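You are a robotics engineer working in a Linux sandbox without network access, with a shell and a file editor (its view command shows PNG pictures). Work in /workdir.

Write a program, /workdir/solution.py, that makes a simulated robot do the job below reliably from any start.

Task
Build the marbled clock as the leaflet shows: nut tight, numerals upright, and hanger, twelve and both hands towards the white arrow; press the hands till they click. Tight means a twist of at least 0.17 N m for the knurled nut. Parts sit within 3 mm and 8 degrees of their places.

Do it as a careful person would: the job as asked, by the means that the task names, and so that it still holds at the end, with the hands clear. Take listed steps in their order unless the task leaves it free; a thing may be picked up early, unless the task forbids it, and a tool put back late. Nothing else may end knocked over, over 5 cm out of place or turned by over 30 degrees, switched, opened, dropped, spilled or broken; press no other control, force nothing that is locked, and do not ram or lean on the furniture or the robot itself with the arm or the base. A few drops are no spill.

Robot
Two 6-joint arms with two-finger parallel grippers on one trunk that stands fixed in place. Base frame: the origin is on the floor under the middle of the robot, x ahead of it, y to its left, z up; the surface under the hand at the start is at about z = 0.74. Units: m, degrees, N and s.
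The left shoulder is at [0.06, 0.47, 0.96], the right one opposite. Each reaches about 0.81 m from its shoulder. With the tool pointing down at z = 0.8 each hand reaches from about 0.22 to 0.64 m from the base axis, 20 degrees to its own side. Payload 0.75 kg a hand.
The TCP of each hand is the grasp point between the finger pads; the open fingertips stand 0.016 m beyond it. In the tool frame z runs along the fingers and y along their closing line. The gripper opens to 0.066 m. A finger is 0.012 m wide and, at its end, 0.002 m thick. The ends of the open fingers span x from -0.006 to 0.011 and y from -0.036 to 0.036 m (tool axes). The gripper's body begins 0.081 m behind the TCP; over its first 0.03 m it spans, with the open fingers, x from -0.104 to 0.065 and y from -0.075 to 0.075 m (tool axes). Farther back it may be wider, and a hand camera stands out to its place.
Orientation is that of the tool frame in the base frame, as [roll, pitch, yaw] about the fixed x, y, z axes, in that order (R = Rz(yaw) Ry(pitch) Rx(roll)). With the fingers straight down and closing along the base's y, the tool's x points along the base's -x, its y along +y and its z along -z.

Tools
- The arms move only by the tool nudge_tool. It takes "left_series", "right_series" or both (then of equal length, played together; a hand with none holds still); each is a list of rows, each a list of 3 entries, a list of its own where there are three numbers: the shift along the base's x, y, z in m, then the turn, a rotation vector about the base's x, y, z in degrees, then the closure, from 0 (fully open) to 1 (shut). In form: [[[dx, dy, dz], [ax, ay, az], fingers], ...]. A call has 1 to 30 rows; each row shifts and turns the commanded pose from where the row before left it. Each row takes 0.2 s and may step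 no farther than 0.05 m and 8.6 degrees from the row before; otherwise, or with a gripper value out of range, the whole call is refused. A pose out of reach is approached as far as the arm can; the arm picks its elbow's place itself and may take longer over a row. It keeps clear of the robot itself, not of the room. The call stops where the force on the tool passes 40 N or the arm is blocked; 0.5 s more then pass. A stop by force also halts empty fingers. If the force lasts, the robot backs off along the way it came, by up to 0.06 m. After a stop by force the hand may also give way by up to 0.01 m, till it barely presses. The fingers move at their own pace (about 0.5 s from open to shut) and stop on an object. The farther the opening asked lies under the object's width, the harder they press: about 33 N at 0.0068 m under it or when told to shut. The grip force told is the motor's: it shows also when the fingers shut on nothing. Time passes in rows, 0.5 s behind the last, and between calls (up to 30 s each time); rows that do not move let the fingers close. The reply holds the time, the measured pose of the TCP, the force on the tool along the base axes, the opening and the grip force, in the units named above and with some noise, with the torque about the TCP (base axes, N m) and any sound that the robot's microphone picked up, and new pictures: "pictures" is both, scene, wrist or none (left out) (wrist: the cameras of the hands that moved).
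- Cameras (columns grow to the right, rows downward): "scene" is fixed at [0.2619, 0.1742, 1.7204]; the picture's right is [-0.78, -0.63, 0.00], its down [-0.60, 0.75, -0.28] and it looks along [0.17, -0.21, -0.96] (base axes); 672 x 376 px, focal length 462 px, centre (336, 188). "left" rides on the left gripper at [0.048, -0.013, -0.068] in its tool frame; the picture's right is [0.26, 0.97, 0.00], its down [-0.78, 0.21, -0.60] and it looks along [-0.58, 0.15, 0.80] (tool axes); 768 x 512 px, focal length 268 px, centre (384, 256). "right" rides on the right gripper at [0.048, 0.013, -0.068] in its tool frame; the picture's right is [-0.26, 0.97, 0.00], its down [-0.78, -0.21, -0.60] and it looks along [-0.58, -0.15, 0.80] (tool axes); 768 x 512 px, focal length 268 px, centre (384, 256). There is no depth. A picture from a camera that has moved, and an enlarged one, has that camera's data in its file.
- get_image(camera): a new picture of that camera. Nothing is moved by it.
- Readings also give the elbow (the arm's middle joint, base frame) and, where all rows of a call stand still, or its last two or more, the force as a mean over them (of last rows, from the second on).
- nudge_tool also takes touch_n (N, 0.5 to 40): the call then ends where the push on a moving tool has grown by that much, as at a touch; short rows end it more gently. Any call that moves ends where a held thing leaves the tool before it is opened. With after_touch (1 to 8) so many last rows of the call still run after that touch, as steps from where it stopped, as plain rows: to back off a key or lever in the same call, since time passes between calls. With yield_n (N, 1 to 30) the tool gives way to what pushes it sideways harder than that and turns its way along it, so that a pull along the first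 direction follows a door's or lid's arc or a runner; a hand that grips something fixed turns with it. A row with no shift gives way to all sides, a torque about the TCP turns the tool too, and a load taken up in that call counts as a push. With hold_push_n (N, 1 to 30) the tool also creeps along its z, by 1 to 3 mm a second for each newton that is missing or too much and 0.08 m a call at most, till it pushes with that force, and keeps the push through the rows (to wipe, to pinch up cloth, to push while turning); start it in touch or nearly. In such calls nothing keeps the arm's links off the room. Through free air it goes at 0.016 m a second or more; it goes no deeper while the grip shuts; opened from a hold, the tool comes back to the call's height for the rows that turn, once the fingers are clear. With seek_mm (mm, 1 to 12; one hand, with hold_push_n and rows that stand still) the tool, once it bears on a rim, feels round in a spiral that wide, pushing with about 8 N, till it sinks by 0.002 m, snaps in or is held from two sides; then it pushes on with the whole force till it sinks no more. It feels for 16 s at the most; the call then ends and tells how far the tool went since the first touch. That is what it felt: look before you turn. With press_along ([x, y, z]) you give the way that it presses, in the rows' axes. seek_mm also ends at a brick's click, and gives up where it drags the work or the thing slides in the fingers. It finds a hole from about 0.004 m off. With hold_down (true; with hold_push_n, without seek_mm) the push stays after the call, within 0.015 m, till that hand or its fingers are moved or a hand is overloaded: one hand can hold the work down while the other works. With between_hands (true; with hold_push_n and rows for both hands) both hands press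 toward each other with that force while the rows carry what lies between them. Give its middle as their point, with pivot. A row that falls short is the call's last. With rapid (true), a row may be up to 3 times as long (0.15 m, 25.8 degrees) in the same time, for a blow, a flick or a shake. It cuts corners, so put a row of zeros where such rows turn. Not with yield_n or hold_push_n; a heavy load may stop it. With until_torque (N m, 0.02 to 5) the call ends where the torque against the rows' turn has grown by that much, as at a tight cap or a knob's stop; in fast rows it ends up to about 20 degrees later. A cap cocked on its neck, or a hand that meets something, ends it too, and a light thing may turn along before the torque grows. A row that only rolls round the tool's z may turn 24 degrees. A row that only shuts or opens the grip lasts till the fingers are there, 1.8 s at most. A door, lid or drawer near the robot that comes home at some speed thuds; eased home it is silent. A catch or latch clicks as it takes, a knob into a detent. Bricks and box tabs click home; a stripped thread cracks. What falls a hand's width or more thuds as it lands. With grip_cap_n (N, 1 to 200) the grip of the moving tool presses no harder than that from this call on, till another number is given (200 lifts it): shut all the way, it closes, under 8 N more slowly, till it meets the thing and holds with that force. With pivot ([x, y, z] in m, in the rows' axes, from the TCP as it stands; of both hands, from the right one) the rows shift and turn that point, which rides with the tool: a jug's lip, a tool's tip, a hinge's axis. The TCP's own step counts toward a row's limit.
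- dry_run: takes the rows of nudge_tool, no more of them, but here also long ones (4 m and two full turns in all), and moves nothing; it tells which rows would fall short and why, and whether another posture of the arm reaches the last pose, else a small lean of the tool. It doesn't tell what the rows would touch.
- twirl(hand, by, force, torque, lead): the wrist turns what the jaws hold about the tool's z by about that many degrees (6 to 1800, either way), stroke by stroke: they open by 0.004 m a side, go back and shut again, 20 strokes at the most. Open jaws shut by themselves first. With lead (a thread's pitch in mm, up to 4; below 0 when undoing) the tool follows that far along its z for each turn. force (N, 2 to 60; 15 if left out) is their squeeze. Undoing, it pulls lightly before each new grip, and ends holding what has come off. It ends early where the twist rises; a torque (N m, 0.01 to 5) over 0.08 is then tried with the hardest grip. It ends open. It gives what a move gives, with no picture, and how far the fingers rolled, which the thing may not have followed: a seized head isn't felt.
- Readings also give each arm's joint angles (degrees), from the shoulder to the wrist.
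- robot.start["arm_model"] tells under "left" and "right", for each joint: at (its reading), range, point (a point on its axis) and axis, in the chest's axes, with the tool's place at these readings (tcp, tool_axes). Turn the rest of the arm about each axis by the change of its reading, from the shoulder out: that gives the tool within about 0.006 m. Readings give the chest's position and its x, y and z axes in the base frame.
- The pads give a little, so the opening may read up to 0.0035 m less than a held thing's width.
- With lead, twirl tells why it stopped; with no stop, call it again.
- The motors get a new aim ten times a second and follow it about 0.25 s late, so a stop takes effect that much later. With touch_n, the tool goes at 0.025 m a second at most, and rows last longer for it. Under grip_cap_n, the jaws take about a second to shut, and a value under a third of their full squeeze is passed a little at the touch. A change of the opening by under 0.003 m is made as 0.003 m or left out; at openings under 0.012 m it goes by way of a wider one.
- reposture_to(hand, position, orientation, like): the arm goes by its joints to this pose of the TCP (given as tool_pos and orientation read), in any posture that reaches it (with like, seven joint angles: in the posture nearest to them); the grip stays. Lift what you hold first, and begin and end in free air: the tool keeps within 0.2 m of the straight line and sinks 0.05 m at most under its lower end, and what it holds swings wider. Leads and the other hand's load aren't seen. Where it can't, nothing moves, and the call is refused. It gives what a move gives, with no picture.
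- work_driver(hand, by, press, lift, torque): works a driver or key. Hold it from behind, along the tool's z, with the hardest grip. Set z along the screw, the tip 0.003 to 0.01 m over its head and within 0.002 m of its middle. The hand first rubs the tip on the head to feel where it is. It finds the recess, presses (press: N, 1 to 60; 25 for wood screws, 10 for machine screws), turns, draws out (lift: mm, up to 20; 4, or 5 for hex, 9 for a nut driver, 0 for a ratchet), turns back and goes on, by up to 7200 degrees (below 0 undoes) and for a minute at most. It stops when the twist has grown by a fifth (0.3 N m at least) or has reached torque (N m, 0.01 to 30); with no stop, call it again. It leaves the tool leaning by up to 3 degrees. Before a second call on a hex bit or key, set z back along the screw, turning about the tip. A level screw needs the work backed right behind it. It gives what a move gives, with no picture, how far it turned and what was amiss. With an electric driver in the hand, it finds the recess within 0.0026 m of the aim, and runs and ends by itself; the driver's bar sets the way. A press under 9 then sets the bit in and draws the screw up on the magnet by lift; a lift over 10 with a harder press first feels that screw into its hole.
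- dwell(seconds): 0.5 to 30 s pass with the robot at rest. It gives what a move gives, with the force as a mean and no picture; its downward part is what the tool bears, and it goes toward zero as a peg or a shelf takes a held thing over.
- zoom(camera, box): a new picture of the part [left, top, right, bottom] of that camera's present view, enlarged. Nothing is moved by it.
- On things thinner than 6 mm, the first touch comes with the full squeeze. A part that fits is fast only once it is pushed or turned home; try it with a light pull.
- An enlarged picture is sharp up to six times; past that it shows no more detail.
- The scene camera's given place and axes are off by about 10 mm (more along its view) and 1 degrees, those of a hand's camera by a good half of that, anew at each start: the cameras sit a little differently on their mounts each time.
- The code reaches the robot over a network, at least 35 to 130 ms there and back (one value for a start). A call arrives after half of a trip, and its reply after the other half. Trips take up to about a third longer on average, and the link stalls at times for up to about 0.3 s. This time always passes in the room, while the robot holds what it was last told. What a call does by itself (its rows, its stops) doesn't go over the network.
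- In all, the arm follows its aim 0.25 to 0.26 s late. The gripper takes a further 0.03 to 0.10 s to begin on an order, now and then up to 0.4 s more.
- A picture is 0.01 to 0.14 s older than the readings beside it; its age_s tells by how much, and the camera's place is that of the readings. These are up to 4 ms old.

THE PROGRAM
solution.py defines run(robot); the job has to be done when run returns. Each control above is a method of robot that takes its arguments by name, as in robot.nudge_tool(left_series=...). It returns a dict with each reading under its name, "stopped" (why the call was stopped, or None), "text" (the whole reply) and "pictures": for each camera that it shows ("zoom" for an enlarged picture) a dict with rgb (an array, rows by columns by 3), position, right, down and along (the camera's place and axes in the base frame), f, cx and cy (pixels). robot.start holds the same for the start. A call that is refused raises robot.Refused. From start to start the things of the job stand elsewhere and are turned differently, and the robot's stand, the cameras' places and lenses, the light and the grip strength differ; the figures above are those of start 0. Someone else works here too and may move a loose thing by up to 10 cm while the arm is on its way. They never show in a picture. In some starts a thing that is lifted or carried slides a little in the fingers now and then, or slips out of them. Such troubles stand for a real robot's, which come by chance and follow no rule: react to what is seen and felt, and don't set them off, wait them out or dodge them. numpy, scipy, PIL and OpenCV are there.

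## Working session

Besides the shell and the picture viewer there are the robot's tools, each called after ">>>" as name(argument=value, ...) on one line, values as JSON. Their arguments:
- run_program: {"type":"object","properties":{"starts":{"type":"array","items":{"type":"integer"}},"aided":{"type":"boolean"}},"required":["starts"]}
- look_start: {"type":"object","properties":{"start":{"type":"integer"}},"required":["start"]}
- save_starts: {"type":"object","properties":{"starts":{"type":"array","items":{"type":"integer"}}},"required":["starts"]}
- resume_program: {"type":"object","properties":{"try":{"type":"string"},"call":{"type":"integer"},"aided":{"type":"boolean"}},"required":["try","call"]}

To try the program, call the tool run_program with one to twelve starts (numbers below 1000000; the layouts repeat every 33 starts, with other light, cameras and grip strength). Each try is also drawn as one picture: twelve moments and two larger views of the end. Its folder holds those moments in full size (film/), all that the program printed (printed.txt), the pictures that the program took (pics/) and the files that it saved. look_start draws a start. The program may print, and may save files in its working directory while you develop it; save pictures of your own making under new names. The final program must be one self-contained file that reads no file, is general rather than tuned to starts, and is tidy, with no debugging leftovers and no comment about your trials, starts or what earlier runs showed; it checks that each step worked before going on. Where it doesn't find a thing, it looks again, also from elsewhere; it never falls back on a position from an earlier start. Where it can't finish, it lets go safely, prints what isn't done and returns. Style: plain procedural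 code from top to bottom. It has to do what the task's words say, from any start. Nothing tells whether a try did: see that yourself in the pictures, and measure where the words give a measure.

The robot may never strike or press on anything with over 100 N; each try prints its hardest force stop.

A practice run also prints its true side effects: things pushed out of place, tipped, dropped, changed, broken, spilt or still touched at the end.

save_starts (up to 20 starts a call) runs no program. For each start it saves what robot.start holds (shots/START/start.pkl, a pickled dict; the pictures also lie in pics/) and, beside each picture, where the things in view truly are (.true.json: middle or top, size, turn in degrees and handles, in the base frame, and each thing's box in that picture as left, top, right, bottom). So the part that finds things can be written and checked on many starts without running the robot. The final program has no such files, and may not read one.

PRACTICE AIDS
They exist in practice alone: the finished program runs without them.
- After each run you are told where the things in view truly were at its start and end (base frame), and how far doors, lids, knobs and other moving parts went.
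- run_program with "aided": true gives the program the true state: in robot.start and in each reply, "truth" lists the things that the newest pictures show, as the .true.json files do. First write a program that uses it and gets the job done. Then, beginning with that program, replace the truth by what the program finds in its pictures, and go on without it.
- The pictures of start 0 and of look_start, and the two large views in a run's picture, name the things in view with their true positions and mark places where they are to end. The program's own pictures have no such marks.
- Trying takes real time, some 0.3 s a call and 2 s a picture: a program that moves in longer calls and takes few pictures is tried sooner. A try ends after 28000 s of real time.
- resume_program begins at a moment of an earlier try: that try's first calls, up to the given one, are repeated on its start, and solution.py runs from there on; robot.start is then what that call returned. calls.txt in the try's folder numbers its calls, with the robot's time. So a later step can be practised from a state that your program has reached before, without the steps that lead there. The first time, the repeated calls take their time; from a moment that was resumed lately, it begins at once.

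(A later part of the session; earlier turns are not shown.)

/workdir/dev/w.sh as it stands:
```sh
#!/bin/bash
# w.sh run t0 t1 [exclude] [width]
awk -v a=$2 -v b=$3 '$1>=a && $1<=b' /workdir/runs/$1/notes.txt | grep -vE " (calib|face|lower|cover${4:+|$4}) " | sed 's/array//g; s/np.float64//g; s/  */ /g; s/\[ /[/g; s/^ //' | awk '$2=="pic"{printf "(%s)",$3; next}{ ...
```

View /workdir/pics/a.png

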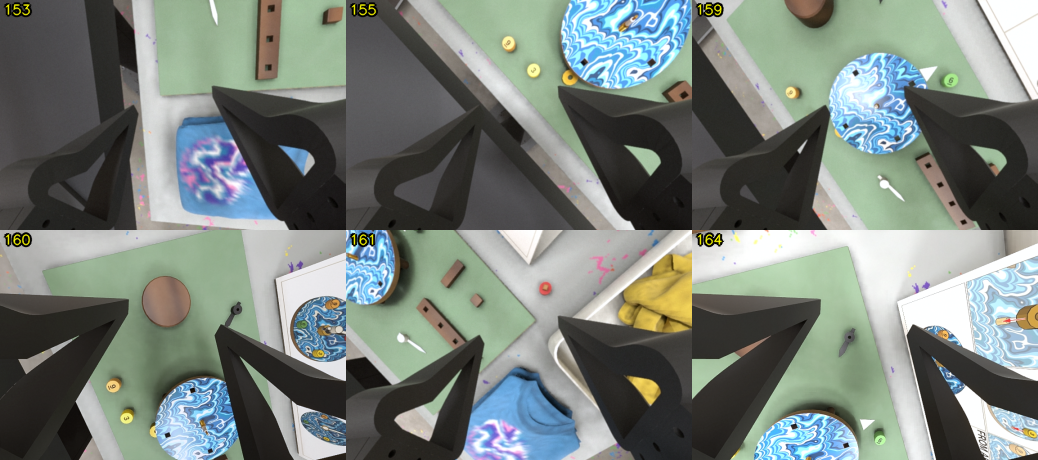

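```bash
cd /workdir; awk '/^def attitudes|^def search_part|^def rest/,/^def read_numeral/' src/p5_see.py | head -75; grep -n "^def \|^[A-Z_]* = " src/p5_see.py src/p3_calib.py src/p6_face.py | cut -c1-120 | grep -E "def (hide|cover|paint|make_view|fit_part|silh|score|outl)|FACE|POST"; awk '/^def hide_fingers/,/^def snap/' src/p3_calib.py
```

```text
def attitudes(name):
    """Ways in which a part might lie, each with all its turns about the vertical that must be told apart."""
    kind, yaws = PARTS[name]['kind'], turn(2, np.arange(0, 360, 4.0))
    if kind == 'plate':
        return [yaws]
    if kind == 'pointer':
        return [yaws @ turn(1, 8 * abs(np.sin(np.radians(roll)))) @ turn(0, roll) for roll in range(0, 360, 45)]
    return [turn(2, [yaw]) @ turn(1, tilt) for tilt, step in ((0, 360), (22, 60), (43, 30), (66, 30), (88, 24))
            for yaw in range(0, 360, step)]


def stem_evidence(views, T):
    """From -1 to 1: whether a peg's stem shows where this pose puts it in sight."""
    votes = []
    for view in views:
        eye = apply(inverse(T), view['camera'][:3, 3])
        colours = sample(view['rgb'], project(view, apply(T, rectangle(-2, 2, -2, 2, -10)))[None])
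        votes.append((2 * hue_mask(colours, 'wood').mean() - 1) * (eye[2] < 0.3 * norm(eye)))
    return np.mean(votes)


def squared(T):
    """The pose made level or upright, where it is nearly so."""
    axis = np.cross(T[:3, 2], [0, 0, 1]) + 1e-9
    excess = (slope(T[:3, 2]) + 45) % 90 - 45
    return frame((twist(np.r_[0, 0, 0, axis / norm(axis) * excess * (abs(excess) < 13)]) @ T)[:3, :3], T[:3, 3])


def search_part(name, views, around):
    """Finds how a part lies near a place, in views from two sides. Gives its pose and a score, 0 if it isn't there."""
    part, heights = PARTS[name], height_map(set(WORLD) - {'face'})
    masks = [colour_mask(view, name) for view in views]
    coarse, fine = ([blur(mask, sigma * pixels_per_mm(view, around)) for view, mask in zip(views, masks)]
                    for sigma in (0.5 * part['radius'], 1.0))

    def cover(images, points):
        return sum(sample(image, project(view, points)) for view, image in zip(views, images))

    steps = np.arange(-26, 27, 1.0)
    grid = around * [1, 1, 0] + vector(steps[:, None, None], steps[:, None], np.arange(742, 805, 1.0))
    core = grid.reshape(-1, 3)[cover(coarse, grid).argmax()]
    places = shift(*(core + 3 * np.array(list(itertools.product((0, -1, 1), repeat=3)))).T)
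    skin = part['skin']
    rough = []
    for turns in attitudes(name):
        guesses = (places[:, None] @ turns @ shift(*-part['core'])).reshape(-1, 4, 4)
        guess = guesses[cover(fine, apply(guesses, skin)).mean(-1).argmax()]
        rough.append(fit_part(name, views, guess, [6, 6, 6, 2, 2, 4], (4, 2.5, 1.5), masks))
    tries = []
    for T, outline_share in rough[:1] + sorted(rough[1:], key=lambda fit: -fit[1])[:7]:
        for T in [T, T @ turn(0, 180)] if part['kind'] == 'peg' else [T]:
            T, share = fit_part(name, views, T, [2, 2, 2, 6, 6, 6], FINE)
            stem = stem_evidence(views, T) if part['kind'] == 'peg' else 0
            afloat = max(abs(gap_under(name, T, heights)) - 2, 0)
            tries.append((share + 0.5 * outline_share + 0.2 * stem - 0.03 * afloat, share, outline_share, T))
    score, share, outline_share, T = max(tries, key=lambda entry: entry[0])
    gap = gap_under(name, squared(T), heights)
    resting = raised(squared(T), -gap * (abs(gap) < 9))
    poses, shares = zip(*(fit_part(name, [view], resting, [3, 3, 0.1, 0.1, 0.1, 4], (4, 2.5) + FINE) for view in views))
    if np.mean(shares) > share - 0.1 and norm(poses[0][:3, 3] - poses[1][:3, 3]) < 4:
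        T = poses[0] @ twist(untwist(inverse(poses[0]) @ poses[1]) / 2)
        score += max(0, np.mean(shares) - share) / 2
    note('search', name, T[:3, 3], 'tilt', slope(T[:3, 2]), 'outline', outline_share, 'share', share, 'gap', gap, np.mean(shares), score)  #DEV
    return T, score * (score > 0.75 and share > 0.4 and outline_share > 0.5)


# The pegs' numerals in cells of 0.5 mm; the middle of the head lies under the ninth row.
NUMERALS = dict(zip(PEGS, zip(*(row.split() for row in """
......++.........+++++.... .....++++..... .....++++..... .....+++......
....####+.......#######+.. ...########... ....######+... ...+######+...
..+######......#########+. ..##########.. ...########+.. ..#########...
.+#######.....####+.+####. .+###...+###.. ..####..+###.. ..###+..####..
.###+####.....###+...+###. .+##+....###+. ..###....++... .+###....###..
.++..####.....+++....+###. .........###.. .+##+......... .###+....###+.
.....####............####. ........+###.. .###+..++..... .###+....+###.
src/p5_see.py:83:def fit_part(name, views, guess, spread, reaches, masks=None, axes=np.eye(4), start=None):
src/p3_calib.py:37:def paint(mask, pixels, value=1):
src/p3_calib.py:48:def make_view(picture, camera, gains=1.0):
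src/p3_calib.py:54:def hide_fingers(view, hand):
src/p3_calib.py:156:def outline(view, hulls, camera, spacing=3.0):
src/p3_calib.py:211:FACE_RIM = round_rim(FACE_RADIUS, 0, 120)
src/p6_face.py:5:FACE_DETAIL = np.vstack([SOCKET_RIMS, round_rim(SOCKET_HALF, 0, 16, hole=True)])
src/p6_face.py:14:def covered(view):
def hide_fingers(view, hand):
    """Marks the part of a hand's view that its own fingers cover."""
    view['hidden'][:] = 0
    for side in (1, -1):
        hull = finger_hull(ARM[hand]['opening'], side, 75)
        hull[4:] += [[dx, side * dy, 0] for dx in (-3, 3) for dy in (-2, 2)]
        root = (FINGER_ROOT + [0, ARM[hand]['opening'] / 2, 0]) * [1, side, 1]
        for part in (hull, root):
            paint(view['hidden'], project(view, part, ARM[hand]['mount']))
    view['hidden'] = grown(view['hidden'], int(view['f'] / 110)).astype(np.uint8)


def snap(hand, box=None):
```

```bash
cd /workdir; grep -E "STEP six|STEP nine|STEP hour" runs/043_start26/notes.txt | cut -c1-20; dev/w.sh 043_start26 1130 1480 again 200 | grep -vE "plan.*inf rest" | head -40
```

```text
1140.0 STEP six True
1585.5 STEP nine Tru
1719.3 STEP hour Tru
(166)(167)(168)(169)1140.0 check six [-0.17 0.64 0.56 0.09 -0.53 0.15] share 0.82 match 0.96 offsets [-0.35 -0.05]
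1140.0 STEP six True ('movement', ([0., 0., 780.]), -1.0, 0) ('hanger', ([0., 0., 770.]), 0.0, 0) ('face', ([0., 0., 778.]), -1.0, 0) ('six', ([-62., 1., 783.]), -1.0, 0)
1140.0 CHECKPOINT six call 847
1140.0 plan nine right total 24.78 rest 23.31 lean 35.0 G [-3.14 -8.62 -10.67] [-0.94 0.34 -0. ]
(170)(171)1169.4 picked nine miss [0.69 0.4 -3.22] opening 19.5 q [34.95 61.27 54.98 16.78 32.63 149.3 ]
(172)1172.4 held nine [0.07 0. -0.66 -0.23 0.15 -1.43] outline 0.51 share 0.95 match 0.0 opening 19.5
1172.4 targets nine direct inf staged 23.31 False
(173)(174)(175)(176)(177)1197.9 search nine [-58.38 -223.66 756.52] tilt 179.99 outline 0.94 share 0.94 gap 1.08 0.97 1.57
1197.9 plan nine right total 18.41 rest 13.54 lean -44.99 G [4.06 3.41 -14.02] [-0.64 0.77 -0. ]
(178)(179)1214.5 picked nine miss [0.48 0.41 0.61] opening 19.6 q [62.89 31.97 123.82 -109.91 33.08 142.86]
(180)1217.5 held nine [0.29 0.42 -0.29 1.07 -1.15 1.18] outline 0.6 share 0.77 match 0.0 opening 19.6
1217.5 targets nine direct inf staged 13.54 False
(181)(182)(183)(184)(185)1237.8 search nine [-28.83 -162.58 762.51] tilt 90.01 outline 0.96 share 0.72 gap 0.68 0.92 1.45
1237.8 plan nine left total 6.92 rest 2.36 lean -35.01 G [-11.02 0. 7.11] [-0. -1. 0.]
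(186)(187)1256.7 picked nine miss [1.48 1.22 -0.4 ] opening 19.5 q [62.26 47.48 79.45 -25.06 22.06 39.01]
(188)1259.6 held nine [0.24 -0.06 0.02 0.41 -0.05 -61.37] outline 0.81 share 0.85 match 0.96 opening 19.5
1259.6 targets nine direct inf staged inf True
(189)(190)1265.8 held nine [0.06 0.04 0.01 0.12 -0.34 0.14] outline 0.86 share 0.79 match 0.96 opening 19.5
1267.8 REPLY left stopped in row 5 (left hand): the force on the tool passed its limit at 40 N (the readings are from after the stop); the commanded pose is now the measured one ['stopped in row 5 (le
1271.0 REPLY left stopped in row 12 (left hand): the force on the tool passed its limit at 40 N (the readings are from after the stop); the commanded pose is now the measured one ['stopped in row 12 (
1274.2 REPLY left stopped in row 12 (left hand): the force on the tool passed its limit at 40 N (the readings are from after the stop); the commanded pose is now the measured one ['stopped in row 12 (
1277.2 BEHIND left [-0.76 4.5 0.28 -1.17 -1.3 0.59] [45.4 51.31 83.6 108.17 50.44 -66.38]
1278.3 REPLY left stopped in row 3 (left hand): the force on the tool passed its limit at 40 N (the readings are from after the stop); the commanded pose is now the measured one ['stopped in row 3 (le
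(191)(192)(193)(194)1294.8 search nine [-2.75 -184.41 769.83] tilt 64.12 outline 0.22 share 0.3 gap -4.18 0.3 0.14
(195)(196)(197)(198)(199)(200)1331.5 try nine [46.45 -105.47 757. ] 2.03
(201)(202)(203)(204)1338.1 search nine [12.89 -77.17 766.81] tilt 63.51 outline 0.37 share 0.46 gap 0.0 0.3 0.54
1338.1 try nine [-30.17 207.79 757. ] 2.83
(205)(206)(207)(208)1344.4 search nine [-30.7 215.42 769.25] tilt 90.0 outline 0.16 share 0.19 gap -23.25 0.18 -0.48
1344.4 try nine [-69.55 -325.86 747. ] 3.33
(209)(210)(211)(212)1357.0 search nine [-72.69 -322.45 750.5 ] tilt 89.98 outline 0.87 share 0.94 gap 0.96 0.9 1.47
1357.0 plan nine right total 14.17 rest 12.06 lean 20.0 G [-12.07 -7.29 -0.94] [0. -0.13 0.99]
(213)(214)1372.8 picked nine miss [-1.66 -0.59 1.17] opening 14.8 q [50.35 34.78 103.8 -17.62 58.6 -36. ]
1375.9 targets nine direct inf staged 11.49 False
(215)(216)(217)(218)(219)1396.0 search nine [-63.83 -224.57 762.51] tilt 89.99 outline 0.98 share 0.9 gap 0.73 0.9 1.59
1396.0 plan nine left total 6.16 rest 0.69 lean -44.99 G [-10.25 0. 9.07] [-0. -1. 0.]
(220)(221)1419.2 picked nine miss [0.38 -0.26 1.55] opening 19.5 q [70.96 54.09 71.13 -56.49 25.83 76.29]
(222)1422.2 held nine [0.84 -0.07 0.39 0.35 0.01 -142.97] outline 0.81 share 0.78 match 0.97 opening 19.5
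1422.2 targets nine direct inf staged 6.74 True
(223)(224)1430.2 held nine [-0.03 0. 0.09 0.27 0.28 -0.2 ] outline 1.0 share 0.86 match 0.97 opening 19.5
(225)(226)(227)(228)1443.1 search nine [-118.94 44.09 763.52] tilt 0.0 outline 0.99 share 0.62 gap 0.47 0.78 1.2
```

```bash
cd /workdir; grep -E "STEP (face|nut)" runs/043_start21/notes.txt | cut -c1-20; dev/w.sh 043_start21 440 1000 "again|plan|held|targets" 150 | sed -E 's/stopped in row ([0-9]+).*left the tool.*/row \1 left/' | grep -vE "search" | head -48
```

```text
 367.6 STEP face Tru
1150.6 STEP nut True
(99)(100)455.7 stroke 0 twists [0.16 0.1 0.08 0.09 0.11 0.12 0.14 0.11 0.12 0.13] rise -0.07 tips [1.01 -0.2 789.47] opening 24.0
473.4 stroke 150 twists [0.09 0.16 0.07 0.09 0.12 0.12 0.06 0.1 0.1 0.11] rise -0.02 tips [0.06 0.79 788.31] opening 23.2
493.5 stroke 300 twists [0.1 0.11 0.14 0.11 0.11 0.12 0.15 0.12 0.13 0.12] rise -0.0 tips [0.54 0.65 786.81] opening 22.5
513.1 stroke 450 twists [0.07 0.16 0.15 0.07 0.08 0.09 0.1 0.11 0.08 0.06] rise -0.06 tips [0.28 -0.2 788.74] opening 24.0
(101)535.6 stroke 600 twists [0.09 0.11 0.09 0.06 0.12 0.12 0.08 0.09 0.09 0.13] rise 0.02 tips [1.06 -0.58 788.35] opening 23.8
555.9 stroke 750 twists [0.07 0.15 0.1 0.13 0.1 0.08 0.05 0.13 0.07 0.14] rise 0.02 tips [-0.17 0.44 786.84] opening 22.5
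573.5 stroke 900 twists [0.1 0.13 0.14 0.11 0.07 0.12 0.1 0.04 0.06 0.09] rise -0.03 tips [0.17 0.29 787.37] opening 23.8
594.5 stroke 1050 twists [0.06 0.1 0.09 0.08 0.19 0.04 0.11 0.1 0.15 0.09 0.09] rise -0.03 tips [-0.13 0.29 786.57] opening 23.8
(102)615.9 stroke 1200 twists [0.1 0.1 0.09 0.08 0.07 0.15 0.13 0.1 0.09 0.06] rise -0.03 tips [0.23 0.07 786.45] opening 22.5
634.5 stroke 1350 twists [0.1 0.15 0.11 0.06 0.04 0.12 0.09 0.06 0.1 0.07] rise -0.03 tips [0.3 0.71 785.6 ] opening 23.8
(103)656.2 stroke 1500 twists [0.13 0.07 0.13 0.09 0.09 0.17 0.16 0.11 0.1 0.12] rise 0.03 tips [0.65 0.54 786.28] opening 24.0
(104)679.3 stroke 1650 twists [0.18 0.1 0.08 0.1 0.16 0.1 0.14 0.14 0.09 0.1 0.06] rise -0.03 tips [0.72 0.27 785.27] opening 22.5
(105)701.9 stroke 1800 twists [0.08 0.08 0.17 0.07 0.09 0.08 0.1 0.07 0.07 0.12] rise 0.05 tips [0.43 0.19 785.17] opening 23.5
(106)(107)(108)742.3 stroke 1950 twists [0.14 0.16 0.17 0.09 0.08 0.11 0.06 0.06 0.08 0.08] rise 0.01 tips [1.21 -0.34 786.07] opening 24.0
(109)759.6 stroke 2100 twists [0.09 0.09 0.16 0.14 0.32 0.47] rise 0.38 tips [0.36 0.13 784.98] opening 22.5
773.4 stroke 2180 twists [0.26 0.24 0.28 0.14 0.17 0.16 0.39] rise 0.28 tips [0.82 -1.6 785.25] opening 22.5
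(110)(111)(112)(113)787.3 check nut [-0.94 -0.73 -2.95 -0.5 1.15 -6.56] share 0.8 match 1.0 offsets [-0.05 0.01]
787.3 swing 2.4 left -225.0 10 0
(114)(115)(116)(117)825.5 stroke 0 twists [0.23 0.13 0.44 0.47] rise 0.27 tips [-0.25 -3.65 787.7 ] opening 23.5
857.0 stroke 50 twists [0.28 0.27 0.27 0.17 0.09 0.07 0.24 0.37 0.46 0.33 0.37 0.18 0.23 0.19 0.12 0.36 0.48 0.41 0.35 0.1 0.15 0.19 0.05 -0.04 0.2 0.
876.6 stroke 200 twists [0.22 0.22 0.23 0.08 -0.02 0.11 0.09 0.12 0.13 0.14 0.12] rise -0.2 tips [12.77 11.46 787.51] opening 0.0
897.9 stroke 350 twists [0.27 0.09 0.43 0.32 0.1 0.31 -0.1 0.11 0.08 0.09 0.08] rise -0.1 tips [14.33 9.62 787.49] opening 0.0
(118)923.2 stroke 500 twists [0.4 0.25 0.13 0.45 0.39 0.23 0.02 0.32 0.34 0.37 0.26 0.11 0.22 0.35] rise 0.2 tips [2. -0.08 786.94] opening 23.8
(119)(120)(121)960.5 stroke 650 twists [0.5 0.43 0.43] rise 0.27 tips [0.58 4.04 785.42] opening 24.0
991.4 stroke 675 twists [0.13 0.43 0.4 0.34 0.28 0.22 0.17 0.19 0.13 0.16 0.39 0.4 0.42 0.37 0.09 0.11 0. 0.19 0.17 0.18 0.2 0.17 0.22 0.2 0.11 0.19 0
(122)
```

```bash
cd /workdir; awk '/STEP hour/,0' runs/043_start9/notes.txt | grep -vE " (calib|face|pic) " | sed 's/array//g; s/np.float64//g; s/  */ /g; s/\[ /[/g; s/^ //' | cut -c1-150 | tail -n +3 | head -40
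```

```text
1369.5 plan minute left total 8.71 rest 7.15 lean 22.95 G [2.99 7.23 13.33] [-0.92 0.38 0. ]
1385.3 again minute [0.07 -0.04 0.35 -1.4 0.41 -0.3 ] 1.0 0.91
1393.8 picked minute miss [0.28 1.7 -1.03] opening 15.6 q [50.37 56.96 56.44 31.04 59.84 109.53]
1396.8 held minute [0.29 0.95 -0.41 4.37 -1.59 0.49] outline 0.97 share 0.98 match 1.0 opening 15.6
1396.8 targets minute direct 0.18 staged 8.16 True
1401.0 held minute [0.15 -0.49 1.47 -2.23 1.12 0.37] outline 0.53 share 0.77 match 1.0 opening 15.6
1403.3 lower 0 wanted 10.54 height 12.18 off [-0.35 -2.45] pull 0.5 F [-9.3 8. 2.9]
1404.1 lower 0 wanted 9.18 height 10.01 off [0.44 -0.63] pull 0.5 F [2. -2. 2.8]
1404.9 lower 0 wanted 7.01 height 7.02 off [0.4 -0.08] pull 0.5 F [0.3 -1.5 3.6]
1405.7 lower 0 wanted 4.02 height 5.34 off [0.71 0.05] pull 0.5 F [1. -1. 5.4]
1406.5 lower 0 wanted 2.34 height 5.3 off [0.81 -0. ] pull 0.5 F [5.2 -2.8 7.7]
1407.7 lower 1 wanted 2.2 height 4.56 off [-0.26 0.98] pull 0.5 F [-0.7 0.3 5.3]
1408.9 lower 2 wanted 1.36 height 1.42 off [-0.83 1.67] pull 0.26 F [-2.6 1.8 4.4]
1409.7 lower 0 wanted -1.58 height 0.86 off [-0.74 1.33] pull 0.23 F [-8.6 6.1 6.7]
1410.5 held minute [-0.2 0.11 -1.33 -2.75 0.51 3.68] outline 0.52 share 0.87 match 1.0 opening 15.6
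1410.5 point -3.14 [-0.54 0.94 807.91] 2.44
1412.6 held minute [0.01 -0.07 0.07 -0.97 -0.01 3.81] outline 0.58 share 0.77 match 1.0 opening 15.6
1412.6 point -3.67 [-0.43 1.06 808.65] 3.37
1414.5 held minute [0.04 0. -0.03 0.27 -0.56 3.37] outline 0.63 share 0.75 match 1.0 opening 15.6
1414.5 point -3.53 [-0.6 1.03 809.01] 3.1
1416.5 held minute [0.09 -0.06 1.21 -0.08 -0.21 3.99] outline 0.59 share 0.65 match 1.0 opening 15.6
1416.5 point -3.99 [-0.55 1.28 810.61] 3.36
1427.6 check minute [-0.6 -0.45 -0.37 -1.31 -0.82 7.7 ] share 0.35 match 1.0 offsets [0.2 0.16]
1433.2 search minute [-0.64 0.74 808.61] tilt 0.03 outline 0.72 share 0.55 gap 0.0 0.57 0.92
```

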